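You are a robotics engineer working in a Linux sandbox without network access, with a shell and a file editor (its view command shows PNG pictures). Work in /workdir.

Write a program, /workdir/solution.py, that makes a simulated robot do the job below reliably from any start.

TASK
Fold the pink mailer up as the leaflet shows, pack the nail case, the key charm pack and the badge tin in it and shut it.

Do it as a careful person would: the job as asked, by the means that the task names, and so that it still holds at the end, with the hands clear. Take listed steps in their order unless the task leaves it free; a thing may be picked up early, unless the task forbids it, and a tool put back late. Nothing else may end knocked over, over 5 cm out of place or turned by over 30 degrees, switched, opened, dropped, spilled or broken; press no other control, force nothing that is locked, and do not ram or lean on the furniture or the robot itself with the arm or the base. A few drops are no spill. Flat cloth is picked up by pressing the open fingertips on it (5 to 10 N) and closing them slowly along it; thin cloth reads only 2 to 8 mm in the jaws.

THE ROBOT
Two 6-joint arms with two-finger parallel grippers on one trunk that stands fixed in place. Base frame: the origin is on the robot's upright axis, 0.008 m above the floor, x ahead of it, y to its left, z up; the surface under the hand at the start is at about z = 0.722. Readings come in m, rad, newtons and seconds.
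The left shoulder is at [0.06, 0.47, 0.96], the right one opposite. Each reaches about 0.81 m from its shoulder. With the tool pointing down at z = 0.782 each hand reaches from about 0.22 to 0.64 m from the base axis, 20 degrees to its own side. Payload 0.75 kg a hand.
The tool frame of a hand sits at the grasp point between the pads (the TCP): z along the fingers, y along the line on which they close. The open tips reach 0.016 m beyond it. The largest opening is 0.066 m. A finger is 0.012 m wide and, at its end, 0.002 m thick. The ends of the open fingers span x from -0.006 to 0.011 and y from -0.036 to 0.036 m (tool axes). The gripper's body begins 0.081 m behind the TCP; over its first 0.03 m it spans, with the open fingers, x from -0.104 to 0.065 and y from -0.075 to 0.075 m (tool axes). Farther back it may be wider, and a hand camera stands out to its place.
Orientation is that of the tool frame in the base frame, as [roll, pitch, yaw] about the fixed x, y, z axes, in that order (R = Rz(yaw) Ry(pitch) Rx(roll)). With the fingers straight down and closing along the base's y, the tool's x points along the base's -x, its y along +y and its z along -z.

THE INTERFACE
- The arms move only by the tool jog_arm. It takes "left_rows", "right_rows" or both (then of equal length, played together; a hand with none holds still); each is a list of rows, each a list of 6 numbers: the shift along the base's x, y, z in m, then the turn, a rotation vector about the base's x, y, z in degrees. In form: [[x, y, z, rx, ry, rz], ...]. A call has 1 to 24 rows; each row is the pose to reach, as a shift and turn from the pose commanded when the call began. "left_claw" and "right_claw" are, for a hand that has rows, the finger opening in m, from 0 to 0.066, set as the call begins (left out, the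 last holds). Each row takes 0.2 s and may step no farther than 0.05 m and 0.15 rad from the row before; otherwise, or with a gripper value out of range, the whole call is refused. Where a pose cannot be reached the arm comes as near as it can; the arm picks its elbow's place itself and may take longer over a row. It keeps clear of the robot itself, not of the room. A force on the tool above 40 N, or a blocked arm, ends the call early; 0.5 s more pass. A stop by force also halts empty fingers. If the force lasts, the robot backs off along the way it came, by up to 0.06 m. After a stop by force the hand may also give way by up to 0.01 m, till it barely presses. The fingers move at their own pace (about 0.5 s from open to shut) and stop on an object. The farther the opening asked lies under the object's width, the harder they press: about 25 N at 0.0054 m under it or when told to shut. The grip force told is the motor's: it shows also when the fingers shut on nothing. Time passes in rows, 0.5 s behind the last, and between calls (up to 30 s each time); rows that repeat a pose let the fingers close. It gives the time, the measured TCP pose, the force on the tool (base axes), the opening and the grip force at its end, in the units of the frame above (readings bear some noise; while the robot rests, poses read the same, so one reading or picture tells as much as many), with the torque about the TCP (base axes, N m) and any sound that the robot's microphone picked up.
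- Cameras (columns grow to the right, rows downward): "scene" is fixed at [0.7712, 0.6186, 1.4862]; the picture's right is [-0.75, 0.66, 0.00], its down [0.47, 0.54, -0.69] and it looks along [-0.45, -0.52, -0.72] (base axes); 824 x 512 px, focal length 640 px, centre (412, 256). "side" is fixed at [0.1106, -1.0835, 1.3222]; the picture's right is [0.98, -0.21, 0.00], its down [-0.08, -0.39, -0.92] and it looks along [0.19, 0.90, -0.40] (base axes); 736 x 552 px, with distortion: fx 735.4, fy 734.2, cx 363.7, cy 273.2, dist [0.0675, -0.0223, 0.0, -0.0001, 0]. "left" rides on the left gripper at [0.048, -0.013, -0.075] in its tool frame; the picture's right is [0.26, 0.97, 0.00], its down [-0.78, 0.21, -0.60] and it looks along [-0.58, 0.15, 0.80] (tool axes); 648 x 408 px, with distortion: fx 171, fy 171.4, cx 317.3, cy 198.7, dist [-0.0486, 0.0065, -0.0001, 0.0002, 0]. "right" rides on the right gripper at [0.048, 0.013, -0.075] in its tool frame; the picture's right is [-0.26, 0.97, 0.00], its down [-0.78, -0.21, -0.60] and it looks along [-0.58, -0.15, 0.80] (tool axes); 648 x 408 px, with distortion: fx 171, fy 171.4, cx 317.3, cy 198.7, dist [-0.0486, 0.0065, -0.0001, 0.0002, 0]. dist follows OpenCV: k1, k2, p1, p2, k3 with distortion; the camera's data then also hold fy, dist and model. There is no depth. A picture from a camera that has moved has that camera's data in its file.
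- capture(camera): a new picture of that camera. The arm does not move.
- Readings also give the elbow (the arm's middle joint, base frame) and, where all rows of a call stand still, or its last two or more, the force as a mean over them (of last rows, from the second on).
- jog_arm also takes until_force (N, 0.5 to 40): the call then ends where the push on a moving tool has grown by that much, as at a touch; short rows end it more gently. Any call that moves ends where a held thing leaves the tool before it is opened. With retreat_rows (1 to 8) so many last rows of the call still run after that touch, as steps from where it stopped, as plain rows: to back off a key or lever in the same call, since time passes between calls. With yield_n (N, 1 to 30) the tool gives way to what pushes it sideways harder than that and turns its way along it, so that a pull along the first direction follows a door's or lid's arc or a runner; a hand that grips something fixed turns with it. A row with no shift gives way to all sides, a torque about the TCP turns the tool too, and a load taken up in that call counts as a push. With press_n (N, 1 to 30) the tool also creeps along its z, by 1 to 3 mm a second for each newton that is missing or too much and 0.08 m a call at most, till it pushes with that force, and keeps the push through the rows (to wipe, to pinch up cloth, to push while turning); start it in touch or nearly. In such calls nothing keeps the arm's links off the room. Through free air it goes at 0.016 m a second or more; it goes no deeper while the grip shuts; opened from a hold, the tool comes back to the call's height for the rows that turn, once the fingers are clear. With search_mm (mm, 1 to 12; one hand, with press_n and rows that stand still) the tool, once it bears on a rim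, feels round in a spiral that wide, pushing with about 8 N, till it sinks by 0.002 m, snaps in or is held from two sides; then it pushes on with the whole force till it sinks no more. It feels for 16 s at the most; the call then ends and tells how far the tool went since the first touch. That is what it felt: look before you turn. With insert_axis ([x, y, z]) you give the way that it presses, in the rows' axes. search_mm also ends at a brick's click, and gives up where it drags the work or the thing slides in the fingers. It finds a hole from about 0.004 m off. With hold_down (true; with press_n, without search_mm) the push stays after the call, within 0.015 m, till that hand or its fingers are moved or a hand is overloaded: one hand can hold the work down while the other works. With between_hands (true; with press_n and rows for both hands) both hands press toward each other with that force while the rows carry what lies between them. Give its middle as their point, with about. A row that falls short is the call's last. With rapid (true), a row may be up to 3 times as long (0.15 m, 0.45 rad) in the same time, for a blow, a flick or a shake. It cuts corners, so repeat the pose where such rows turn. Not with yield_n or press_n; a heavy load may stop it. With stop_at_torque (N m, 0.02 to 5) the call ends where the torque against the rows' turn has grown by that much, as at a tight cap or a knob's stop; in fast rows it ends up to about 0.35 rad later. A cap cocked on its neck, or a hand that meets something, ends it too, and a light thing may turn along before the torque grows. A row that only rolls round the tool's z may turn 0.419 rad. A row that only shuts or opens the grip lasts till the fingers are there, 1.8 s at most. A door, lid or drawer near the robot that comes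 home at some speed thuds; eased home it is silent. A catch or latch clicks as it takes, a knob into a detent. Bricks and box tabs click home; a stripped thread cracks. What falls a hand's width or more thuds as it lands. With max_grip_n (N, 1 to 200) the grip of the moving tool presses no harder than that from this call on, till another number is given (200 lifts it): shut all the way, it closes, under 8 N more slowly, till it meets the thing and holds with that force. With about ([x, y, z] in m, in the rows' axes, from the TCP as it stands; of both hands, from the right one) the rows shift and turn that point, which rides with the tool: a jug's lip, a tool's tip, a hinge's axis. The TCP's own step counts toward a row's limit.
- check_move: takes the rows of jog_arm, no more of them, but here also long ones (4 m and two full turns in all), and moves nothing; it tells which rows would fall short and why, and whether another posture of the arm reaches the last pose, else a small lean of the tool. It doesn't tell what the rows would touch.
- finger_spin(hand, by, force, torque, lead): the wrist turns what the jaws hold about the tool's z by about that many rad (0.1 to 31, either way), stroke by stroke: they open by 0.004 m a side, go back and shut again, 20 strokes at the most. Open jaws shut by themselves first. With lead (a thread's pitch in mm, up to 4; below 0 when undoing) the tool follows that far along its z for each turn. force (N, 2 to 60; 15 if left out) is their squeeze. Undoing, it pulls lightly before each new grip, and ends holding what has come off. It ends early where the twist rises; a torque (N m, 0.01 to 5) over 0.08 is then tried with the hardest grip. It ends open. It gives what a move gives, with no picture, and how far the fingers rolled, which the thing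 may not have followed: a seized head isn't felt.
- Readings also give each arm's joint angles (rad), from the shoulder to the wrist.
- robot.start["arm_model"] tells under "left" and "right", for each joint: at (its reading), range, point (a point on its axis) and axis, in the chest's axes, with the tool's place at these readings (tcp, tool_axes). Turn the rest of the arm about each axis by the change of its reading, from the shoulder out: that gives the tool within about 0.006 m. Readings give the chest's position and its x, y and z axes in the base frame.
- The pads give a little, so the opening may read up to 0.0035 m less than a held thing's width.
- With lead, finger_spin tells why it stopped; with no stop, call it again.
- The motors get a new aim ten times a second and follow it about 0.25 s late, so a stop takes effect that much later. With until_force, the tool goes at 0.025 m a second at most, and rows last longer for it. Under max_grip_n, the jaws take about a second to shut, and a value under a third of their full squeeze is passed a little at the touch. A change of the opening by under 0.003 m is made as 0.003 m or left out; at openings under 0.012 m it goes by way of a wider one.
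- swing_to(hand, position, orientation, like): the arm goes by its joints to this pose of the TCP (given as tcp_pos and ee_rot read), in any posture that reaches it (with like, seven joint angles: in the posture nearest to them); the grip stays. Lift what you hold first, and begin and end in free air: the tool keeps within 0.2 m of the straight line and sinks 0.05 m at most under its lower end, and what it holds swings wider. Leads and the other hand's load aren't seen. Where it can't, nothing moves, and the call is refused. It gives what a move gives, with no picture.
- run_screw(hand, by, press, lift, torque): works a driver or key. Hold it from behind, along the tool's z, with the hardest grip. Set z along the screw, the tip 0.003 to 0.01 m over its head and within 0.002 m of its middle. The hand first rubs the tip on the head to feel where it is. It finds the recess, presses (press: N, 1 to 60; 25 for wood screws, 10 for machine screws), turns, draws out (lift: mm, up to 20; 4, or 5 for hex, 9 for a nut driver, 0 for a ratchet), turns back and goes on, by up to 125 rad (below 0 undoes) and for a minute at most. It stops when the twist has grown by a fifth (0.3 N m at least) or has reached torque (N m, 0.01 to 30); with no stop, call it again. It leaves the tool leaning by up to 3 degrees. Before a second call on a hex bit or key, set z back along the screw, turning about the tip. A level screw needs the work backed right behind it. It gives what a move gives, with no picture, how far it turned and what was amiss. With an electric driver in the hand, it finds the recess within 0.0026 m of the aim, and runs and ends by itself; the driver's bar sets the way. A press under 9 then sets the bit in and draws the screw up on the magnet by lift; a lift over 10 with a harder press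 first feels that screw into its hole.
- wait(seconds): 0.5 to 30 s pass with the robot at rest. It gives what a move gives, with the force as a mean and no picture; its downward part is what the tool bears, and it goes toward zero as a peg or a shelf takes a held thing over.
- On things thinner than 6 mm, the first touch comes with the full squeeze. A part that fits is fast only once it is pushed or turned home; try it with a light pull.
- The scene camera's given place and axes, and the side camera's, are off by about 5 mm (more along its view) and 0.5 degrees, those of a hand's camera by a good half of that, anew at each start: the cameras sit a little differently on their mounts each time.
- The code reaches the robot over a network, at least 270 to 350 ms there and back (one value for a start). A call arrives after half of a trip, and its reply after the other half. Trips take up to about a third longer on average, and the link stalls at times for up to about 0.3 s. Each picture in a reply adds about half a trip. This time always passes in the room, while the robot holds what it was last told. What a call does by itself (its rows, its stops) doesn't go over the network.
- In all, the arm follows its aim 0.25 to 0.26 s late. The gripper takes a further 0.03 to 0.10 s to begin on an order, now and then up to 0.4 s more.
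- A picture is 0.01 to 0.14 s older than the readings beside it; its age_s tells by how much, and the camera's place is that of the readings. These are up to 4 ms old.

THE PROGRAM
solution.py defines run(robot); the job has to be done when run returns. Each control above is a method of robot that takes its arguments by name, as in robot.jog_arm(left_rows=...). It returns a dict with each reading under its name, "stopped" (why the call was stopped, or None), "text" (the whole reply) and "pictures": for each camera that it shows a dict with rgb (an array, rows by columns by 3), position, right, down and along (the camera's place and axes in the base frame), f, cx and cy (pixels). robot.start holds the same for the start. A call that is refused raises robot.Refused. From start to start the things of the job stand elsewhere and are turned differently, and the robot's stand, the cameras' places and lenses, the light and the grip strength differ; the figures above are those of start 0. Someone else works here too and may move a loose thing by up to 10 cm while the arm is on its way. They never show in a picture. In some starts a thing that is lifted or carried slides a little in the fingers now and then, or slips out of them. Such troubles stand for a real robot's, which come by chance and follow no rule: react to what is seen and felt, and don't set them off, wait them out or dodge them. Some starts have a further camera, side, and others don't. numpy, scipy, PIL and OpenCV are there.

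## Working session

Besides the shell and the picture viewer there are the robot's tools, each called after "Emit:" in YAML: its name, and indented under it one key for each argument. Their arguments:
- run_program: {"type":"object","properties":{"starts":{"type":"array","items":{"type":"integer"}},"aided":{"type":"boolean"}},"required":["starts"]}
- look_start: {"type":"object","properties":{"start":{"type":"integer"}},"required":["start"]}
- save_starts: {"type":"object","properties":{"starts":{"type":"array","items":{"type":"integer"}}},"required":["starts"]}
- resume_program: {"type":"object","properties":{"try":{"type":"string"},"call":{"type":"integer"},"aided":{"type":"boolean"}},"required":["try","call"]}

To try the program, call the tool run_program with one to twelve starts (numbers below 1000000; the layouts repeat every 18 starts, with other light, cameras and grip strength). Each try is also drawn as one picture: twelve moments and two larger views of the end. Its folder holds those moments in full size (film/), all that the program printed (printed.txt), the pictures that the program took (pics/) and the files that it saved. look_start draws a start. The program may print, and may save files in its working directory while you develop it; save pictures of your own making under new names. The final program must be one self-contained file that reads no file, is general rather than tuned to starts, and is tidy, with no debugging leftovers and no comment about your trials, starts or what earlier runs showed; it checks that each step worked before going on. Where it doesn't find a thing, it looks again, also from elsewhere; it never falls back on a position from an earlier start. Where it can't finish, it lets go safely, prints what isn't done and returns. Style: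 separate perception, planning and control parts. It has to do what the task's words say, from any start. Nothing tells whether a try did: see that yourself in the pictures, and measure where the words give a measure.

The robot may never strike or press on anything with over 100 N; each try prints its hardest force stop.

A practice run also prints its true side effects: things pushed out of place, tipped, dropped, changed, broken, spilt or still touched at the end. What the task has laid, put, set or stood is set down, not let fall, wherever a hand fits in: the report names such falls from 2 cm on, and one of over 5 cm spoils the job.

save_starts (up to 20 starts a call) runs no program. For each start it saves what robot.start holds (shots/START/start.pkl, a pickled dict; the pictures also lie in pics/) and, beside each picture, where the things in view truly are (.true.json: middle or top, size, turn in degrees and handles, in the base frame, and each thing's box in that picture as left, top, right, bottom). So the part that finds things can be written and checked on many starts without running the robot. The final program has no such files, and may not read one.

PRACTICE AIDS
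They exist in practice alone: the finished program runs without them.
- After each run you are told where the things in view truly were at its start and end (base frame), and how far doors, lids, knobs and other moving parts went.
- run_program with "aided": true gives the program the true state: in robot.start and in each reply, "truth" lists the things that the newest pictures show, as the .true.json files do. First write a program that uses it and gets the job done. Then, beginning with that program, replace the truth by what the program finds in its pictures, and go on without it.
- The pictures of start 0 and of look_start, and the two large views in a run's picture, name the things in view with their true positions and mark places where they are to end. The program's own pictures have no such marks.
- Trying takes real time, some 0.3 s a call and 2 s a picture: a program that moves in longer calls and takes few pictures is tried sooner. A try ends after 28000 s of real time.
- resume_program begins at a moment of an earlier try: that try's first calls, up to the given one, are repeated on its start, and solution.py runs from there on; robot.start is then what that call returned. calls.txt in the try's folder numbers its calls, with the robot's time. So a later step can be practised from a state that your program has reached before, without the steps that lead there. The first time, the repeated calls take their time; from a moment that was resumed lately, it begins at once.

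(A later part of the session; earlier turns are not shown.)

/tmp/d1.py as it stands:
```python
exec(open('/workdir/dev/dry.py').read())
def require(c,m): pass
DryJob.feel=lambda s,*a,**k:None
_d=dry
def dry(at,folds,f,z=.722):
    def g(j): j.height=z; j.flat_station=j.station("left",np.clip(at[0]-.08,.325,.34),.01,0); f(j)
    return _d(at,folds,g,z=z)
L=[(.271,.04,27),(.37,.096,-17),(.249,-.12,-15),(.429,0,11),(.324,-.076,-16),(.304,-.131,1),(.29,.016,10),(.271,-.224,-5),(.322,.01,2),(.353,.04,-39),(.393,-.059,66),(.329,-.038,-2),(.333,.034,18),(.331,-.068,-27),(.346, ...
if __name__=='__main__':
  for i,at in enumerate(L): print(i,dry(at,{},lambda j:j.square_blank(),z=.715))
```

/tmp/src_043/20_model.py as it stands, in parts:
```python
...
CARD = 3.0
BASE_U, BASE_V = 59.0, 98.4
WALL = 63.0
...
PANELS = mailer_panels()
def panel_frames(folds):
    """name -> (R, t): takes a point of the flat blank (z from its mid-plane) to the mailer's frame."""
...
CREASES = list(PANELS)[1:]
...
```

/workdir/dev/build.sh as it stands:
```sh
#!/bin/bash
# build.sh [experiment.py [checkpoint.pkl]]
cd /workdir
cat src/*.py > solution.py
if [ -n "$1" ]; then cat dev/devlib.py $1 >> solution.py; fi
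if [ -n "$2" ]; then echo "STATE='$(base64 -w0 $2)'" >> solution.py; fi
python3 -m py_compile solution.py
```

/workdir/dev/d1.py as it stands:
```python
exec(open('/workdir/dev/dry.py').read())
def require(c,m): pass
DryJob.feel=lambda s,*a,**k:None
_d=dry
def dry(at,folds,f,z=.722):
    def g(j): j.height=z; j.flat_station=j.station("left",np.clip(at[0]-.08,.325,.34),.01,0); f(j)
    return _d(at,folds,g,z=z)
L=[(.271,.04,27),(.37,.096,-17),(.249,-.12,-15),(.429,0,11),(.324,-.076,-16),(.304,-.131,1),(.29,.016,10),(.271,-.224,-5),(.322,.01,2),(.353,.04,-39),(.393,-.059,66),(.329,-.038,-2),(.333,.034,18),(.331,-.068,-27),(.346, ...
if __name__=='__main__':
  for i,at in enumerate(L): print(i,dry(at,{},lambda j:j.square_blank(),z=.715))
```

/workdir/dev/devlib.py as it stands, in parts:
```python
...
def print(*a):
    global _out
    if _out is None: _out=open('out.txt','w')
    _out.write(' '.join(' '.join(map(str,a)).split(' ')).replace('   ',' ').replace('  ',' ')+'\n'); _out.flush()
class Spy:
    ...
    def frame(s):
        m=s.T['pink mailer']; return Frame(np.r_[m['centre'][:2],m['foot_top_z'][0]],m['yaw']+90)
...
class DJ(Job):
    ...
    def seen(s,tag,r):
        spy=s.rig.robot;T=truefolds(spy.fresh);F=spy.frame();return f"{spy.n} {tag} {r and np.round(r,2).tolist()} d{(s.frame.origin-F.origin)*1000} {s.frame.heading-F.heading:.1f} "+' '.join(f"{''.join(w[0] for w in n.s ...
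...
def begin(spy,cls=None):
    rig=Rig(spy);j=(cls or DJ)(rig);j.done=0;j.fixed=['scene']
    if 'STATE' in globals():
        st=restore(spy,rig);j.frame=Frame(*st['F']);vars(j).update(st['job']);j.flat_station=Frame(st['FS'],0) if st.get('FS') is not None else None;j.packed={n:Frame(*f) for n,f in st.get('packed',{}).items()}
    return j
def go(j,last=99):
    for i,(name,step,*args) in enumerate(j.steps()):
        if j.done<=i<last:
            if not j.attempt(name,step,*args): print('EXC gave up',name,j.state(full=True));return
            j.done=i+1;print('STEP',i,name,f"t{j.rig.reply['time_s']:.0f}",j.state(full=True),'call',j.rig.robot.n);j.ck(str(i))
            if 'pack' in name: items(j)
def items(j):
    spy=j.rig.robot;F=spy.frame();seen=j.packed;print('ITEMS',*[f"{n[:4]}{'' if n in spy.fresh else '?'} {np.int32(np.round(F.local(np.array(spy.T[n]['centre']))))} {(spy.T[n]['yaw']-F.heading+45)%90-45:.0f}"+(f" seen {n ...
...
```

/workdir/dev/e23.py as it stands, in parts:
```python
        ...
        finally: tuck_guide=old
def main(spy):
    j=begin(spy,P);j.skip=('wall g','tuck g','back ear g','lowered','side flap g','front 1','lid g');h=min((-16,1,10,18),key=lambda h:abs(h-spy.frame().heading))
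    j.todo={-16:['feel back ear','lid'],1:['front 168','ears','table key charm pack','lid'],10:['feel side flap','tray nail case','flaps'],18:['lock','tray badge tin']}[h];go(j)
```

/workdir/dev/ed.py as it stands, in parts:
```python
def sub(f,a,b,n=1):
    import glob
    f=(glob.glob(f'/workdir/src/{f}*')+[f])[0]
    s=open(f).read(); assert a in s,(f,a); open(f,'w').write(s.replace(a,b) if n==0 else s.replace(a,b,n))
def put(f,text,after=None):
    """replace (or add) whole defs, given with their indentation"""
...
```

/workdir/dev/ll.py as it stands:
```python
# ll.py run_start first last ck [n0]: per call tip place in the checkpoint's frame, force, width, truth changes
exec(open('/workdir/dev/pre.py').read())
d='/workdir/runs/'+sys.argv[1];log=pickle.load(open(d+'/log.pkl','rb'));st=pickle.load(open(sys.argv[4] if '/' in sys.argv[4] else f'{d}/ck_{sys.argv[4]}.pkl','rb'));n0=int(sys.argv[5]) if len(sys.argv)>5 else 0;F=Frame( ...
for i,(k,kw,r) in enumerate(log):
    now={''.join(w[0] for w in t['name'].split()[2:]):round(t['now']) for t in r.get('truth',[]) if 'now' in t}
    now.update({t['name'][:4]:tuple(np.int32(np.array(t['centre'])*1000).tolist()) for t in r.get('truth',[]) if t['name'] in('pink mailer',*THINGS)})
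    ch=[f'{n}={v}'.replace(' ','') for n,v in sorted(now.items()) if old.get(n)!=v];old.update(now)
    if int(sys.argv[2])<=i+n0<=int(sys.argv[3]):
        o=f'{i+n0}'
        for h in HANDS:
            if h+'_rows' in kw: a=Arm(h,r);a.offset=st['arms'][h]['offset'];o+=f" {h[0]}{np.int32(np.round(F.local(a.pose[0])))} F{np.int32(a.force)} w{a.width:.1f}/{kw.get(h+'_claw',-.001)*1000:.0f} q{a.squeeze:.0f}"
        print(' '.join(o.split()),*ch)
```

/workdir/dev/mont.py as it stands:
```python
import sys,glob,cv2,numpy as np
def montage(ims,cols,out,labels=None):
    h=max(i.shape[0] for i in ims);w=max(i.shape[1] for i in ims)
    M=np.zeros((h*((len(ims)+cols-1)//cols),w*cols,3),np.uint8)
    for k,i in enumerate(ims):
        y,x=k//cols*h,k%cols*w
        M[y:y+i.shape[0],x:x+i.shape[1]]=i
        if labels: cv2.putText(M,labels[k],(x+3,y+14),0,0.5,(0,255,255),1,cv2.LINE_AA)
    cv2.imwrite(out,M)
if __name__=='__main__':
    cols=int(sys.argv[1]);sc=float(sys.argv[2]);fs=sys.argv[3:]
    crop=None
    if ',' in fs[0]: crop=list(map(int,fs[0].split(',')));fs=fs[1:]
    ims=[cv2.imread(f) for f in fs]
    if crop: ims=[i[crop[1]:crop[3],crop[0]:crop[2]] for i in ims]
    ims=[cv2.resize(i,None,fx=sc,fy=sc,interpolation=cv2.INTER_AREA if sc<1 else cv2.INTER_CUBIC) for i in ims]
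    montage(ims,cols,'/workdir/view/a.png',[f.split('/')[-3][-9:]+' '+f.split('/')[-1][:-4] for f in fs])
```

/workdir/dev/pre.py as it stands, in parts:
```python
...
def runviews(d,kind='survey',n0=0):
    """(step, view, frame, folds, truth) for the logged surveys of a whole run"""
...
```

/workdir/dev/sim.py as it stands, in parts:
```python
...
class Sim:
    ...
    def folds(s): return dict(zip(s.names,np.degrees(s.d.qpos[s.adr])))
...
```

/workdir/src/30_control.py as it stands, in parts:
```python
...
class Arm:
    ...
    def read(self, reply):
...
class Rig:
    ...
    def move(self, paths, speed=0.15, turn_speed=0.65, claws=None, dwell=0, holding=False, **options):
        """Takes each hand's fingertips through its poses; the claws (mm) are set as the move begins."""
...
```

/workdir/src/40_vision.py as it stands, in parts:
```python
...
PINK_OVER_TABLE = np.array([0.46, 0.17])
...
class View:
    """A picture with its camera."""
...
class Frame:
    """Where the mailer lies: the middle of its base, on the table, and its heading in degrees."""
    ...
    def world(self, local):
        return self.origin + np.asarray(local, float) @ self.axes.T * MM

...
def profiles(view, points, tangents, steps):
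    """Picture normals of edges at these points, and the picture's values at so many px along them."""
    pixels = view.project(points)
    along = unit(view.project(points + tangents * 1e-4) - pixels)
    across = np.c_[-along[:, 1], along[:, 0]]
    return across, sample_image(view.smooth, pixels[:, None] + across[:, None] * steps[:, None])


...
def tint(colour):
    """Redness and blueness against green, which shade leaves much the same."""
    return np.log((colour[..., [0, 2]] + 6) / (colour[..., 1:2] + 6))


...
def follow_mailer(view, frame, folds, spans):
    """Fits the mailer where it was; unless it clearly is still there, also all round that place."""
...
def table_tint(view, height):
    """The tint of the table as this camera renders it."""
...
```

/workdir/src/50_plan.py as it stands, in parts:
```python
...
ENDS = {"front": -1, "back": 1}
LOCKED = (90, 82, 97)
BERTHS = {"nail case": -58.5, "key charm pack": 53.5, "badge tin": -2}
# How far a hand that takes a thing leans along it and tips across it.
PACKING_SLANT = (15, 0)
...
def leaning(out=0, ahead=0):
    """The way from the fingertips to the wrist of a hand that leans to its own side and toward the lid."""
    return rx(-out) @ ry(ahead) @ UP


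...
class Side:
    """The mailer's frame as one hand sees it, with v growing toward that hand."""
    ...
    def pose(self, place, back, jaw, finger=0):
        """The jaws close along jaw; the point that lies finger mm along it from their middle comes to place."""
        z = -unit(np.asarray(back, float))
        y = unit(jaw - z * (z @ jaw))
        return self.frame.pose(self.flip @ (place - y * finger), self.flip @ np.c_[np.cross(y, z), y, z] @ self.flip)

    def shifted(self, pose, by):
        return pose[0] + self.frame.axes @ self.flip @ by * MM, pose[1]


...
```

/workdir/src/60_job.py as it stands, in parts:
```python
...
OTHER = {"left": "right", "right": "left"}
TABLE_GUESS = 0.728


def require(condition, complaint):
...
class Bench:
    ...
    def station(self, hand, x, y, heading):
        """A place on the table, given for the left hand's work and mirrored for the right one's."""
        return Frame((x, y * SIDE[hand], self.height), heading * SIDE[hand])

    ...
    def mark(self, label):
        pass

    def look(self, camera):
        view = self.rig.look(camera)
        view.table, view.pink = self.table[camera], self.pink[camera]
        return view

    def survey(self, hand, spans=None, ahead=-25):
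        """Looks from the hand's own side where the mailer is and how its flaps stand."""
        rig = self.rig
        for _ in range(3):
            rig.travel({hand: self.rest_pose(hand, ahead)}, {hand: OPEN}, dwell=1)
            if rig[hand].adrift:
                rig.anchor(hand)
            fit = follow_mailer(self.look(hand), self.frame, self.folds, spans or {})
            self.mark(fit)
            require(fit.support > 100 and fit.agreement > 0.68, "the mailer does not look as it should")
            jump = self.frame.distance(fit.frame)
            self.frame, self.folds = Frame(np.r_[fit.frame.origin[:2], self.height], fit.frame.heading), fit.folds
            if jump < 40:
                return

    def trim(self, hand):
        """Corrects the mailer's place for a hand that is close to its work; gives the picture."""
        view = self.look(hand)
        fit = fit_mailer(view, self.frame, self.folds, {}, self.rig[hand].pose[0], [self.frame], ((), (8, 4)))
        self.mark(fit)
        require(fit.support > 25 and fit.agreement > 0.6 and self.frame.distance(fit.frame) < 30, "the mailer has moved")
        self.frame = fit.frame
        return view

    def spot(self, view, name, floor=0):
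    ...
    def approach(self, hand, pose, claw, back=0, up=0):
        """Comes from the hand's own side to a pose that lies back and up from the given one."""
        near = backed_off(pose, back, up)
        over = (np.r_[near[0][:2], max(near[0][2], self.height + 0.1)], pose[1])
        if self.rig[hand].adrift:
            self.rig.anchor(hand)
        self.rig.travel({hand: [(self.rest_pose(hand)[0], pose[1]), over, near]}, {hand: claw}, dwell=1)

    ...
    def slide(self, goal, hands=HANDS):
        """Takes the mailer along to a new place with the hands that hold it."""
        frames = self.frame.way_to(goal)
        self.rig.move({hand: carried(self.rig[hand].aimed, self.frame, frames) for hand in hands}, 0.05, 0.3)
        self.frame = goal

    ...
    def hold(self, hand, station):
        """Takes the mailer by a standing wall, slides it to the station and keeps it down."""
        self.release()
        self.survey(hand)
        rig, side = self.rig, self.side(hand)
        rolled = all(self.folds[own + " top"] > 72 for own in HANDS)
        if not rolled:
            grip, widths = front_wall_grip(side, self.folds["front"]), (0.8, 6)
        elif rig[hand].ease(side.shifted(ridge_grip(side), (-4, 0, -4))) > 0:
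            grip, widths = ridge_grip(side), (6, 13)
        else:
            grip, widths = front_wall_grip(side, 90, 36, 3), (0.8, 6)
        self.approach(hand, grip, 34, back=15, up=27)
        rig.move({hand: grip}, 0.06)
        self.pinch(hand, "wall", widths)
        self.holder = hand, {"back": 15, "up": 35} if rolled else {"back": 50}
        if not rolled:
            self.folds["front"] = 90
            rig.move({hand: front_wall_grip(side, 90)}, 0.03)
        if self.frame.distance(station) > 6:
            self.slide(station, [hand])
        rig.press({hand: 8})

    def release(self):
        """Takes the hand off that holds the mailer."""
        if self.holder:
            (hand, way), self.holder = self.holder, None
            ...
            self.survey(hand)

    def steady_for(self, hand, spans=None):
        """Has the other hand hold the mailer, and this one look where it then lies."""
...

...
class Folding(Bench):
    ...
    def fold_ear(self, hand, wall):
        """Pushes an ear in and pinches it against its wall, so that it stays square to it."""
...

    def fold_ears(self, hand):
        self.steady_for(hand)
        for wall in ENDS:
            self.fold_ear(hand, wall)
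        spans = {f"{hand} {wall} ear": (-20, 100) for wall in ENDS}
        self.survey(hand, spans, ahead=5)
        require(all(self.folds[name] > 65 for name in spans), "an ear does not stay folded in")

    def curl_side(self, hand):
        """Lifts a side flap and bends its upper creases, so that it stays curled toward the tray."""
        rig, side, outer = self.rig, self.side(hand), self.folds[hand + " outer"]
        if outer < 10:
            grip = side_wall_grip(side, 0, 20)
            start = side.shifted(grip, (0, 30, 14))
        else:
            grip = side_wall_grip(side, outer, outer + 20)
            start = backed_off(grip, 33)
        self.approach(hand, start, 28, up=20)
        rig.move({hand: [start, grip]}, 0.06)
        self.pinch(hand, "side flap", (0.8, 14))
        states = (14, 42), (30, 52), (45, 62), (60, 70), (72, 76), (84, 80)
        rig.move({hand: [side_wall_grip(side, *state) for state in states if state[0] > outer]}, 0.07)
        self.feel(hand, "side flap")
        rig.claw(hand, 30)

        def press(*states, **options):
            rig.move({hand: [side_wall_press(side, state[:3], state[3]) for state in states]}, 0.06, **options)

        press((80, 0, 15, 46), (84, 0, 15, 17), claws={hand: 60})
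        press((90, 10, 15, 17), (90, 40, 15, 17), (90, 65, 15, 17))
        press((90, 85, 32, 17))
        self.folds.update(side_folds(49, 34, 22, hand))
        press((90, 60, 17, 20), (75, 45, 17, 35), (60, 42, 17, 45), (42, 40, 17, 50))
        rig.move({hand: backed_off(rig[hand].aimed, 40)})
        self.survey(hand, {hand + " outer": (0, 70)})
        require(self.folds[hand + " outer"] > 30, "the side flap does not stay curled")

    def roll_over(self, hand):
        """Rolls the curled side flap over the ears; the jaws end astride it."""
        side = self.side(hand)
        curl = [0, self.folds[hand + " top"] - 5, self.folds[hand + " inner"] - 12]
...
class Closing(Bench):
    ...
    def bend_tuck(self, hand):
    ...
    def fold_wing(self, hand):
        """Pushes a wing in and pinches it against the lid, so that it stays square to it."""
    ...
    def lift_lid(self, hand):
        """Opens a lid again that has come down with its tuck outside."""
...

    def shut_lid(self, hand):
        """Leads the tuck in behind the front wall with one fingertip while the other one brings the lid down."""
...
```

```bash
cd /workdir; sed -n 250,400p src/40_vision.py; cat dev/pre.py; cat dev/votes.py | head -30
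```

```text
    def __init__(self, view, middle, count=2500):
        height, width = view.rgb.shape[:2]
        pixels = np.mgrid[2:width:3, 2:height:3].reshape(2, -1).T
        rays, colour = view.rays(pixels), view.smooth[pixels[:, 1], pixels[:, 0]]
        off, light = tint(colour) - view.pink, colour.max(1)
        pinkness = 1 + off[:, 0] / (view.pink - view.table)[0]
        card = (pinkness > np.where(light > 235, 0.38, 0.63)) & (pinkness < 2.2) & (abs(off[:, 1]) < 0.22)
        other = (pinkness < 0.3) & (sum(likeness(colour, view.table, name) for name in THINGS) < 0.6)
        ahead = (middle[2] - view.place[2]) / np.minimum(rays[:, 2], -1e-3)
        near = np.linalg.norm(view.place + rays * ahead[:, None] - middle, axis=1) < 0.45
        near &= (colour.min(1) < 225) & (card | other)
        lit = np.flatnonzero(near & (light > np.where(card, 0.33, 0.42) * np.percentile(light, 85)))
        chosen = np.random.default_rng(0).permutation(lit)[:count]
        self.eye, self.rays, self.votes = view.place, rays[chosen], np.where(card[chosen], 1, -1)

    def covered(self, frame, frames):
        return meets_card(frames, frame.local(self.eye), self.rays @ frame.axes)

    def score(self, frame, frames):
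        return int(self.votes[self.covered(frame, frames)].sum())

    def agreement(self, frame, folds):
        """The share of card within the outline, less its share in a band round it."""
        frames = stacked_frames(folds)
        inside = self.covered(frame, frames)
        band = np.any([self.covered(frame.moved(rz(way) @ U * 45), frames) for way in range(45, 360, 90)], 0) & ~inside
        within, around = (np.sum(self.votes[part] > 0) / (part.sum() + 5) for part in (inside, band))
        return max(0, within - around)

    def climb(self, frame, folds, steps):
        """Shifts and turns the frame, by steps of so many mm, as long as the outline fits better."""
        frames = stacked_frames(folds)
        best = self.score(frame, frames)
        ways = [np.array(way) - 1 for way in np.ndindex(3, 3, 3) if 0 < np.abs(np.array(way) - 1).sum() < 3]
        for step in steps:
            for _ in range(8):
                before = best
                for way in ways:
                    other = Frame(frame.world([*way[:2] * step, 0]), frame.heading + way[2] * step / 2.2)
                    score = self.score(other, frames)
                    if score > best + 2:
                        frame, best = other, score
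                if best == before:
                    break
        return frame, best

    def sweep(self, frame, folds, name, span):
        """The angle within the span at which a flap fits best."""
        angles = np.arange(span[0], span[1] + 1, 4.0)
        scores = [self.score(frame, stacked_frames({**folds, name: a})) for a in angles]
        return angles[np.argmax(scores - abs(angles - folds.get(name, 0)) * 0.05)]


def fit_mailer(view, frame, folds, spans, pivot, guesses, searches):
    """The mailer's frame and folds as one picture shows them, truest at the pivot.

    The creases named in spans may stand anywhere within them, the others about as the folds say.
    """
    outline = Outline(view, frame.origin)
    spread = np.r_[[0.01] * 3, 0.008, 0.008, 0.1,
                   [12 if name in spans else 3 if abs(folds.get(name, 0)) > 3 else 0.7 for name in CREASES]]
    fits = []
    for guess, steps in itertools.product(guesses, searches):
        start, angles = outline.climb(guess, folds, steps)[0], dict(folds)
        for name, span in spans.items():
            angles[name] = outline.sweep(start, angles, name, span)
        angles = np.array([angles.get(name, 0) for name in CREASES])
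        own = copy.copy(view)
        change, _, support = fit_camera(
            own, lambda reach, by: rim_offsets(own, start, dict(zip(CREASES, angles + by)), reach),
            (16, 12, 9, 7, 5, 4, 3, 3), spread)
        turn = view.axes @ own.axes.T
        heading = start.heading + np.degrees(log_rot(turn)[2])
        lever = start.local(own.place + (pivot - view.place) @ turn)
        found = Frame(pivot - rz(heading) @ lever * MM, heading), dict(zip(CREASES, angles + change))
        agreement = outline.agreement(*found)
        fits.append(Fit(support * agreement ** 4, support, agreement, *found))
    return max(fits, key=lambda fit: fit.merit)


def follow_mailer(view, frame, folds, spans):
    """Fits the mailer where it was; unless it clearly is still there, also all round that place."""
    fit = fit_mailer(view, frame, folds, spans, frame.origin, [frame], ((), (24, 12, 6, 3)))
    if fit.merit < 140 or frame.distance(fit.frame) > 25:
        guesses = [frame.moved(rz(way) @ U * 70, turn) for way in range(0, 360, 60) for turn in (-15, 15)]
        other = fit_mailer(view, frame, folds, spans, frame.origin, guesses, [(24, 12, 6, 3)])
        if other.merit > 1.1 * fit.merit:
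            return other
    return fit


def in_work_area(points):
    return (abs(points[..., 0] - 0.45) < 0.32) & (abs(points[..., 1]) < 0.68)


def table_tint(view, height):
    """The tint of the table as this camera renders it."""
    pixels = np.mgrid[2:view.rgb.shape[1]:4, 2:view.rgb.shape[0]:4].reshape(2, -1).T
    colour = view.smooth[pixels[:, 1], pixels[:, 0]][in_work_area(view.on_plane(pixels, height))]
    tints = tint(colour[(colour.max(1) > 70) & (colour.max(1) < 245)])
    tints = tints[tints[:, 0] < np.percentile(tints[:, 0], 10) + 0.12]
    return np.median(tints, axis=0)


def bare_table(view):
    """1 for the pixels that show the table."""
    off = tint(view.smooth) - view.table
    return np.float32((abs(off[..., 0]) < 0.17) & (abs(off[..., 1]) < 0.22) & (view.smooth.max(2) > 60))


def free_radius(view, middle, ignored, radius):
    """A function that tells how far the bare table reaches round a place, in mm; one round patch counts as bare."""
    half, cell = 70, 4
    bare = np.nan_to_num(view.from_above(bare_table(view), middle, half, cell))

    def cell_of(place):
        return np.int32(np.round((place - middle)[:2] / MM / cell)) + half

    cv2.circle(bare, cell_of(ignored)[::-1].tolist(), int(radius / cell), 1, -1)
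    room = cv2.distanceTransform(np.uint8(cv2.medianBlur(bare, 5) > 0.5), cv2.DIST_L2, 3) * cell
    return lambda place: room[tuple(cell_of(place))]


def find_blank(views, height):
    """Roughly where the flat blank lies, from all these views together: (score, frame)."""
    middle, half, cell = np.array([0.4, 0, height]), 140, 5
    plan = 0
    for view in views:
        off = tint(view.smooth) - view.pink
        card = (abs(off[..., 0]) < 0.2) & (abs(off[..., 1]) < 0.16) & (view.smooth.max(2) > 60)
        plan = plan + np.nan_to_num(view.from_above(card - bare_table(view), middle, half, cell))
    plan = np.clip(plan, -1.5, 1.5)
    blank = np.float32(PANEL_MAP.T[::cell, ::cell] < 255)
    reach = MAP_MIDDLE // cell

    def fit(heading):
        body = cv2.warpAffine(blank, cv2.getRotationMatrix2D((reach, reach), heading, 1), blank.shape)
        kernel = 1.6 * body - 0.6 * cv2.dilate(body, np.ones((9, 9)))
        _, score, _, (y, x) = cv2.minMaxLoc(cv2.matchTemplate(plan, kernel / body.sum(), cv2.TM_CCORR))
        return score, Frame(middle + np.array([x + reach - half, y + reach - half, 0]) * cell * MM, heading)

    return max(map(fit, range(-180, 180, 3)), key=lambda found: found[0])


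def card_tint(view, frame):
    """The tint of the flat blank as this camera renders it."""
    cells = np.argwhere(cv2.erode(np.uint8(PANEL_MAP.T < 255), np.ones((31, 31))))[::40] - MAP_MIDDLE
    colour = sample_image(view.smooth, view.project(frame.world(np.c_[cells, np.full(len(cells), CARD)]))[None])[0]
    tints = tint(colour[(colour.max(1) > 70) & (colour.max(1) < 250)])
    tints = tints[np.linalg.norm(tints - view.pink, axis=1) < 0.2]
    return np.median(tints, axis=0) if len(tints) > 100 else view.pink
import sys,pickle,glob,json,time,numpy as np
exec(''.join(open(f).read() for f in sorted(glob.glob('/workdir/src/*.py'))))
np.set_printoptions(precision=1,suppress=True,linewidth=170)
sys.path.insert(0,'/workdir/dev')
from mont import montage
def logviews(d,names=HANDS):
    log=pickle.load(open(d+'/log.pkl','rb'));last=log[0][2]
    for i,(k,kw,r) in enumerate(log):
        if k!='capture': last=r;continue
        h=kw['camera']
        if h in names:
            v=View(r['pictures'][h],h);v.n=i;v.truth=r.get('truth')
            if h in HANDS: a=Arm(h,last);v.ride(a);v.width=a.width
            yield v
def draw(v,F,folds,col=(0,255,255),im=None):
    im=v.rgb[...,::-1].copy() if im is None else im;r,t=stacked_frames(folds)
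    for p in v.project(F.world(np.einsum('nij,nj->ni',r[RIM_PANELS],RIM_POINTS)+t[RIM_PANELS])):
        if np.isfinite(p).all() and 0<=p[0]<im.shape[1]-1 and 0<=p[1]<im.shape[0]-1: im[int(p[1]+.5),int(p[0]+.5)]=col
    return im
def calviews(d,st,names=HANDS):
    for v in logviews(d,names):
        if v.name in HANDS:
            a=st['arms'][v.name];v.place,v.axes=v.carried(a['offset'],a['mount']);p,R=forward(v.name,v.q+a['offset']);v.tip=p+R@TIP
        yield v
def short(folds,lim=1.5): return ' '.join((''.join(w[0] for w in n.split()) if ' ' in n else n)+f'={a:.0f}' for n,a in folds.items() if abs(a)>lim)


def runviews(d,kind='survey',n0=0):
    """(step, view, frame, folds, truth) for the logged surveys of a whole run"""
    log=pickle.load(open(d+'/log.pkl','rb'));step=0;want={}
    for l in open(d+'/out.txt'):
        w=l.split()
        if w and w[0]=='STEP': step=int(w[1])+1
        elif len(w)>1 and w[1]==kind: want[int(w[0])]=step
    T={}
    for i,(k,kw,r) in enumerate(log):
        T.update({t['name']:t for t in r.get('truth',[])})
        if k!='capture': last=r
        elif i+n0 in want and want[i+n0]>3:
            st=pickle.load(open(f'{d}/ck_{want[i+n0]-1}.pkl','rb'));h=kw['camera'];a=Arm(h,last);a.offset,a.mount=st['arms'][h]['offset'],st['arms'][h]['mount']
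            v=View(r['pictures'][h],h);v.ride(a);v.table,v.pink,v.n,v.tip=st['job']['table'][h],st['job']['pink'][h],i+n0,a.pose[0];m=T['pink mailer'];s3=pickle.load(open(f'{d}/ck_3.pkl','rb'));m3=s3['T']['pink mailer']
            F=Frame(s3['F'][0]+np.r_[np.subtract(m['centre'],m3['centre'])[:2],0],s3['F'][1]+m['yaw']-m3['yaw'])
            yield want[i+n0],v,F,{n[12:].replace('lid wing','wing').replace('wall top','top').replace(' wall','').replace(' flap',''):t['now'] for n,t in T.items() if 'now' in t},dict(T)
# votes.py run n1 n2 ...: surveys with card votes and true outline
exec(open('/workdir/dev/pre.py').read())
ims=[]
for kind in('survey','trim'):
 for st,v,F,f,T in runviews('/workdir/runs/'+sys.argv[1],kind):
  if str(v.n) in sys.argv[2:]:
    o=Outline(v,F.origin,30000);im=draw(v,F,f);raw=v.rgb[...,::-1].copy()
    for p,w in zip(v.project(o.eye+o.rays),o.votes):
        if np.isfinite(p).all() and 0<=p[0]<647 and 0<=p[1]<407: im[int(p[1]+.5),int(p[0]+.5)]=(0,255,0) if w>0 else (255,0,0)
    ims.append(np.hstack([raw,im]));print(v.n,v.table.round(2).tolist(),v.pink.round(2).tolist())
cv2.imwrite('/workdir/view/v.png',np.vstack(ims))
```

```bash
cd /workdir && cat > /tmp/p3.py <<'E'
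exec(open('/workdir/dev/ed.py').read())
put('40','''
def flap_angle(view, frame, folds, name):
    """How far an upright ear or wing is folded in. It stands against other card, so its pale upper edge is sought."""
    outline = np.array(PANELS[name][3])
    outline = outline[np.argsort(-abs(outline[:, 0]))[:2 if "wing" in name else 3]]
    edge = np.vstack([np.linspace(a, b, 12) for a, b in zip(outline, outline[1:])])
    edge = np.c_[edge, np.zeros(len(edge))]
    steps = np.arange(-7, 7.01, 0.5)

    def paleness(angle):
        r, t = panel_frames({**folds, name: angle})[name]
        colour = profiles(view, frame.world(edge @ r.T + t), frame.axes @ r @ (edge[-1] - edge[0]), steps)[1]
        red = tint(colour)[..., 0]
        ridge = np.minimum(red[:, :-12], red[:, 12:]) - red[:, 6:-6]
        return np.clip(np.nan_to_num(ridge), 0, 0.15).mean(0).max()

    flap_angle.all=[paleness(a) for a in range(-10, 111, 3)]
    return max(range(-10, 111, 3), key=paleness)
''',after='follow_mailer')
E
python3 /tmp/p3.py; cat > dev/flaps.py <<'E'
exec(open('/workdir/dev/pre.py').read())
for d in sorted(glob.glob('/workdir/runs/'+sys.argv[1]+'_*')):
    out=[];seen={}
    for st,v,F,f,T in runviews(d):
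        if (st,v.name) in ((9,'left'),(10,'right'),(16,'left'),(17,'right')): seen.setdefault(st,[]).append((v,F,f))
    for st,l in seen.items():
        for v,F,f in l[-2:]:
            g={**f,'back':84 if st<12 else 90}
            for n in ([v.name+' wing'] if st>12 else [v.name+' front ear',v.name+' back ear']):
                a=flap_angle(v,F,g,n);s=np.array(flap_angle.all);o=s[abs(np.arange(-10,111,3)-a)>18].max()
                out.append(f"{f.get(n,0):.0f}>{a}({s.max()*100:.0f}/{o*100:.0f})")
    print(d[-2:],*out)
E
python3 dev/flaps.py '04[467]'
```

```text
t0 -3>47(2/1) -6>-10(2/2) 90>92(14/4) 87>89(11/3) -3>53(2/1) -13>74(2/2) 91>89(11/4) 90>92(11/3) 0>89(1/1) 94>92(11/3) 0>5(2/1) 88>86(4/1)
25 -2>47(2/1) -5>-10(3/2) 88>89(14/4) 89>92(11/3) -2>53(1/1) -15>23(2/2) 90>92(13/4) 88>89(12/3) 0>-4(1/0) 86>86(12/3) 0>-10(1/1) 88>89(6/1)
28
t3 -2>50(2/1) -4>-10(2/2) 90>92(14/3) 90>92(12/3) -2>50(2/1) -12>-10(2/2) 90>92(11/4) 88>89(11/3) 0>-4(1/1) 93>92(12/3) 0>5(1/0) 88>89(4/1)
31 -2>65(2/1) -6>-10(3/2) 90>92(12/4) 87>89(11/3) -2>68(2/1) -14>-10(2/2) 89>92(13/4) 88>89(12/3) 0>-4(2/1) 86>86(12/3) 87>86(8/3) 87>83(9/3)
32 -3>59(1/1) -5>-10(2/2) 90>92(13/4) 90>89(11/4) -3>50(1/1) -14>-10(2/2) 90>92(8/2) 88>89(8/3) 0>-1(2/1) 90>89(11/3) 0>-1(2/1) 91>89(5/2)
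37 -2>62(2/1) -3>-10(3/2) 89>89(13/4) 87>89(9/3) -2>50(1/0) -15>8(2/1) 88>92(11/4) 91>92(9/3) 0>2(2/1) 86>83(12/4) -1>-7(1/0) 85>86(7/2)
38 -2>65(2/1) -6>-10(3/2) 92>92(14/3) 88>86(10/3) -2>50(3/2) -14>71(2/2) 89>92(13/5) 89>89(11/3) 0>-4(2/1) 87>86(12/3) 0>-7(1/1) 88>86(4/1)
39 -1>65(1/1) -7>-10(2/1) 90>92(14/3) 86>86(10/3) -1>47(1/1) -14>-10(2/2) 91>83(5/2) 89>92(3/1) 0>-10(1/1) 86>86(12/3) 0>8(2/1) 88>89(4/2)
45 -1>65(2/1) -2>-10(2/2) 93>95(12/3) 88>89(10/3) -1>47(2/1) -15>-10(2/2) 90>92(13/4) 89>89(11/3) 0>92(2/2) 87>86(13/3) -1>-1(2/1) 87>86(5/1)
46 -1>65(2/2) -5>-10(2/2) 90>92(14/4) 87>86(12/3) -1>65(1/1) -15>71(2/2) 90>89(11/3) 88>89(10/3) 0>2(2/1) 86>86(11/3) 0>5(2/1) 85>86(5/1)
52 -1>50(1/1) -6>-10(2/1) 89>92(14/4) 87>86(7/3) -1>68(1/1) -15>8(2/2) 91>92(4/2) 89>86(3/1) 0>-4(1/1) 85>86(11/4) 86>86(1/1) 92>92(1/0)
58 -1>62(1/0) -4>-10(2/1) 88>92(13/4) 88>89(9/2) -1>65(1/1) -13>11(2/1) 88>89(12/4) 85>86(11/3) 0>-10(1/0) 86>86(12/3) 0>5(2/1) 85>83(8/2)
59 90>92(13/4) 87>89(12/3) 95>98(13/4) 92>92(12/2) -4>50(2/2) -14>11(2/1) 91>92(12/3) 87>86(10/3) 0>92(1/1) 88>89(12/3) 0>8(3/1) 92>92(6/2)
60 -1>50(2/1) -7>-10(2/2) 90>92(13/3) 87>89(12/3) -1>62(1/1) -14>20(2/2) 91>92(13/4) 90>89(9/3)
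66 -1>62(1/1) -5>-10(2/1) 91>92(13/3) 87>89(11/3) -1>62(1/1) -13>8(2/1) 90>92(12/3) 86>86(9/2) -0>-7(2/1) 88>89(12/3) 0>-7(1/1) 86>86(8/2)
```

```bash
cd /workdir; cat > /tmp/q2.py <<'E'
exec(open('/workdir/dev/pre.py').read())
for d,n in (('106','329'),('112','328')):
    p=json.load(open(f'/workdir/runs/048_start{d}/pics/{n}_left.json'));p['rgb']=cv2.imread(f'/workdir/runs/048_start{d}/pics/{n}_left.png')[...,::-1].copy()
    v=View(p,'left');v.table=table_tint(v,.72);v.pink=v.table+PINK_OVER_TABLE
    f=dict.fromkeys(CREASES,0.);f.update({'back':84,'front':90,'left inner':17,'right inner':17,'left back ear':88,'left front ear':88})
    fit=follow_mailer(v,Frame((.395,.005,.72),3),f,{'left back ear':(-20,100)})
    print(fit[:3],fit.folds['left back ear'])
    for e in ('left back ear','left front ear'): print(e,flap_angle(v,fit.frame,fit.folds,e),max(flap_angle.all))
E
python3 /tmp/q2.py; python3 dev/ll.py 047_start58 623 642 17
```

```text
(np.float64(212.72798547089238), 252, np.float64(0.9585306879533636)) 89.64227184751292
left back ear 62 0.12138461
left front ear 95 0.1378019
(np.float64(250.07552752152853), 284, np.float64(0.9686975768872321)) 88.82728099946438
left back ear 86 0.10308004
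left front ear 95 0.13978077
623 l[-30 195 119] F[3 0 5] w0.0/0 q19
624 l[ 64 134 195] F[17 -4 -7] w0.0/-1 q19 badg=(477,52,758) bw=90 key=(486,104,765) l=30 llw=86 nail=(444,3,753) pink=(447,65,753) rlw=85
625 l[ 14 249 165] F[12 -3 -8] w0.0/-1 q18 badg=(454,45,744) key=(451,98,743) l=38 llw=87 nail=(433,-11,743) pink=(423,50,733) rlw=87
626 l[ 22 269 234] F[ 0 0 -8] w65.5/66 q0
627
628 l[ 12 91 190] F[-11 10 -1] w65.5/66 q0
629 l[ 12 90 155] F[ 2 -1 6] w65.5/66 q0 l=39 tf=49
630 l[ 16 90 129] F[-14 11 1] w65.6/66 q0 badg=(460,43,744) key=(459,96,743) l=49 llw=88 nail=(438,-13,743) pink=(430,49,733) rlw=88 tf=58
631 l[ 21 89 120] F[-15 12 2] w65.6/66 q0 badg=(467,40,743) key=(467,94,743) l=53 nail=(443,-16,743) pink=(437,47,733) tf=59
632 l[ 26 89 116] F[ 17 -14 -3] w65.6/66 q1 badg=(472,38,744) key=(473,93,743) l=56 nail=(447,-17,743) pink=(442,46,733)
633 l[ 26 89 115] F[ 16 -13 -3] w55.7/56 q0 badg=(476,37,744) key=(478,92,743) l=57 nail=(449,-17,743) pink=(446,46,733) tf=60
634 l[ 23 89 110] F[ 13 -13 -2] w48.7/49 q0 badg=(479,36,744) key=(482,91,743) l=62 nail=(452,-19,743) pink=(450,45,733) tf=61
635 l[19 90 95] F[ 11 -12 -4] w48.8/48 q0 badg=(480,35,744) key=(483,90,743) l=70 llw=89 nail=(453,-19,743) pink=(451,45,733) rlw=89
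636 l[14 90 81] F[ 7 -10 -2] w48.7/48 q0 l=76 pink=(452,44,733)
637 l[10 90 74] F[ 1 -2 5] w52.7/53 q0 key=(484,90,743) l=78
638 l[ 5 91 78] F[-10 10 3] w52.9/53 q0 key=(483,91,743) pink=(452,45,733) tf=59
639 l[ 1 91 76] F[-9 11 2] w60.1/60 q0 badg=(479,36,744) key=(482,92,743) l=80 nail=(452,-19,743) pink=(450,45,733)
640 l[-3 92 71] F[-10 11 5] w66.0/66 q0 badg=(478,37,744) key=(480,92,743) l=86 nail=(451,-18,743) pink=(449,46,733) tf=51
641 l[-3 92 70] F[ 8 -7 15] w66.0/-1 q0 key=(480,92,744) l=87 tf=44
642
```

```bash
cd /workdir && cat > /tmp/p4.py <<'E'
exec(open('/workdir/dev/ed.py').read())
put('40','''
def flap_angle(view, frame, folds, name):
    """How far an upright ear or wing is folded in. It may stand against other card, so its pale top edge is sought."""
    outline = np.array(PANELS[name][3])
    outline = outline[np.argsort(-abs(outline[:, 0]))[:2 if "wing" in name else 3]]
    edge = np.vstack([np.linspace((*a, 0), (*b, 0), 12) for a, b in zip(outline, outline[1:])])

    def paleness(angle):
        r, t = panel_frames({**folds, name: angle})[name]
        along = frame.axes @ r @ (edge[-1] - edge[0])
        red = tint(profiles(view, frame.world(edge @ r.T + t), along, np.arange(-7, 7.01, 0.5))[1])[..., 0]
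        ridge = np.minimum(red[:, :-12], red[:, 12:]) - red[:, 6:-6]
        return np.clip(np.nan_to_num(ridge), 0, 0.15).mean(0).max()

    score, angle = max((paleness(angle), angle) for angle in range(-10, 111, 3))
    return angle if score > 0.035 else folds[name]
''')
put('50','''
def ridge_pin(side):
    """One fingertip on the rim of a finished side wall and the other one against its outside, clear of the lid."""
    return side.pose(np.array([-25, BASE_V - 4.5, WALL + CARD]), leaning(62, 4), V, -PIN_OPENING / 2)
''',after='ridge_grip')
sub('50','LOCKED = (90, 82, 97)\n','LOCKED = (90, 82, 97)\nPIN_OPENING = 13\n')
sub('60','''        """Looks from the hand's own side where the mailer is and how its flaps stand."""
        rig = self.rig
''','''        """Looks from the hand's own side where the mailer is and how its flaps stand."""
        rig, spans = self.rig, spans or {}
''')
sub('60','''            fit = follow_mailer(self.look(hand), self.frame, self.folds, spans or {})
''','''            view = self.look(hand)
            fit = follow_mailer(view, self.frame, self.folds, spans)
''')
sub('60','''            if jump < 40:
                return
''','''            if jump < 40:
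                break
        return view

    def check_flaps(self, hand, names, spans=None, ahead=-25):
        """Makes sure that these ears or wings stay square to their walls."""
        view = self.survey(hand, {**(spans or {}), **dict.fromkeys(names, (-20, 100))}, ahead)
        self.folds.update({name: flap_angle(view, self.frame, self.folds, name) for name in names})
        self.mark(f"flaps {[round(self.folds[name]) for name in names]}")
        for name in names:
            require(self.folds[name] > FOLDED_IN, f"the {name} does not stay folded in")
''')
sub('60','TABLE_GUESS = 0.728\n','TABLE_GUESS = 0.728\nFOLDED_IN = 76\n')
put('60','''
    def fold_ears(self, hand):
        ears = {wall: f"{hand} {wall} ear" for wall in ENDS}
        due = [wall for wall, name in ears.items() if self.folds[name] <= FOLDED_IN]
        self.steady_for(hand)
        for wall in due:
            self.fold_ear(hand, wall)
        self.check_flaps(hand, ears.values(), ahead=5)

    def fold_lid_flaps(self, hand):
        wing, spans = hand + " wing", {"tuck": (0, 90)}
        self.steady_for(hand, {**spans, wing: (0, 100)})
        if self.folds["tuck"] < 25:
            self.bend_tuck(hand)
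        self.fold_wing(hand)
        self.check_flaps(hand, [wing], spans)
        require(self.folds["tuck"] >= 25, "the tuck does not stay bent")

    def pin(self, hand):
        """Keeps the tray from sliding, by leaning on the rim of a side wall from outside."""
        self.survey(hand)
        rig, side = self.rig, self.side(hand)
        path = [side.shifted(ridge_pin(side), by) for by in ((0, 20, 6), (0, -3, 5), (0, -3, 0))]
        self.approach(hand, path[0], PIN_OPENING, back=30)
        rig.move({hand: path}, 0.03)
        self.holder = hand, {"back": 50, "up": 10}
        rig.press({hand: 12})
        self.mark("pinned")

    def shut(self):
        hand, spans = "left", {"lid": (0, 92), "tuck": (30, 100)}
        if self.holder:
            self.rig.press({self.holder[0]: 0})
            self.slide(self.station(hand, 0.385, 0.06, 0), self.holder[:1])
            self.release()
        else:
            self.survey(hand, spans)
        require(self.folds["lid"] < 66 or self.folds["tuck"] < 75, "something in the mailer keeps the lid ajar")
        self.pin(OTHER[hand])
        self.survey(hand, spans)
        if self.folds["lid"] > 40:
            self.lift_lid(hand)
            self.survey(hand, spans)
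        self.shut_lid(hand)
        self.survey(hand, spans)
        self.release()
        require(self.folds["lid"] > 80, "the lid does not stay shut")
''')
E
python3 /tmp/p4.py; cat > /tmp/d4.py <<'E'
__name__='x'
exec(open('/tmp/d1.py').read())
f={'back':90,'front':90,'left outer':90,'right outer':90,'left top':82,'right top':82}
for z in (.712,.745):
 for jaw in (V,-V):
  for out,ah in ((62,4),(62,-10),(62,15),(55,4)):
    ridge_pin=lambda side:side.pose(np.array([-25, BASE_V - 4.5, WALL + CARD]), leaning(out, ah), jaw, -PIN_OPENING / 2*jaw[1])
    print(z,jaw[1],out,ah,dry((.385,.06,0),f,lambda j:(j.pin('right'),j.release()),z)[:110],ridge_pin(Side(Frame((0,0,0),0),'right'))[1][:,0])
E
python3 /tmp/d4.py
```

```text
0.712 1.0 62 4 t23 r: sh<44 el>88 q4<104 wr 50..73 q6<49 [-1.  -0.   0.1]
0.712 1.0 62 -10 t23 r: sh<41 el>88 q4<132 wr 42..73 q6<94 [-0.9  0.  -0.4]
0.712 1.0 62 15 t24 r: sh<48 el>88 q4<88 wr 58..73 q6<46 [-0.9  0.   0.5]
0.712 1.0 55 4 t23 r: sh<41 el>88 q4<96 wr 43..73 q6<46 [-1.  -0.   0.1]
0.712 -1.0 62 4 t34 r: sh<44 el>88 q4<105 wr 49..73 q6<157 [ 1.   0.  -0.1]
0.712 -1.0 62 -10 t33 r: sh<41 el>88 q4<133 wr 42..73 q6<120 [0.9 0.  0.4]
0.712 -1.0 62 15 the right hand cannot reach its work bad [  23   17  110   71   69 -178] last [([ 29,  39, 104,  82,  61, 164] [ 0.9  0.  -0.5]
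0.712 -1.0 55 4 t36 r: sh<41 el>88 q4<97 wr 43..73 q6<166 [ 1.   0.  -0.1]
0.745 1.0 62 4 t23 r: sh<39 el>83 q4<101 wr 49..76 q6<45 [-1.  -0.   0.1]
0.745 1.0 62 -10 t22 r: sh<35 el>83 q4<128 wr 41..76 q6<89 [-0.9  0.  -0.4]
0.745 1.0 62 15 t25 r: sh<43 el>83 q4<86 wr 58..77 q6<45 [-0.9  0.   0.5]
0.745 1.0 55 4 t23 r: sh<36 el>83 q4<91 wr 43..76 q6<45 [-1.  -0.   0.1]
0.745 -1.0 62 4 t36 r: sh<38 el>83 q4<102 wr 49..76 q6<165 [ 1.   0.  -0.1]
0.745 -1.0 62 -10 t33 r: sh<35 el>83 q4<130 wr 40..76 q6<131 [0.9 0.  0.4]
0.745 -1.0 62 15 the right hand cannot reach [ 0.4 -0.1  1. ] bad [ 27  26 107  75  64 176] last [([ 28,  30, 105,  78,  63, 17 [ 0.9  0.  -0.5]
0.745 -1.0 55 4 t37 r: sh<36 el>83 q4<92 wr 42..76 q6<173 [ 1.   0.  -0.1]
```

```bash
cd /workdir && python3 - <<'E'
s=open('dev/e23.py').read()
s=s[:s.index('def main')]+'''def main(spy):
    j=begin(spy,P);j.skip=('wall g','tuck g','back ear g','lowered','side flap g','front 1','lid g');h=round(spy.frame().heading)
    j.todo={-16:['lid'],10:['lock','tray nail case']}.get(h,[]);go(j)
'''
open('dev/e23.py','w').write(s)
E
dev/build.sh dev/e23.py
```

```text
(no output)
```

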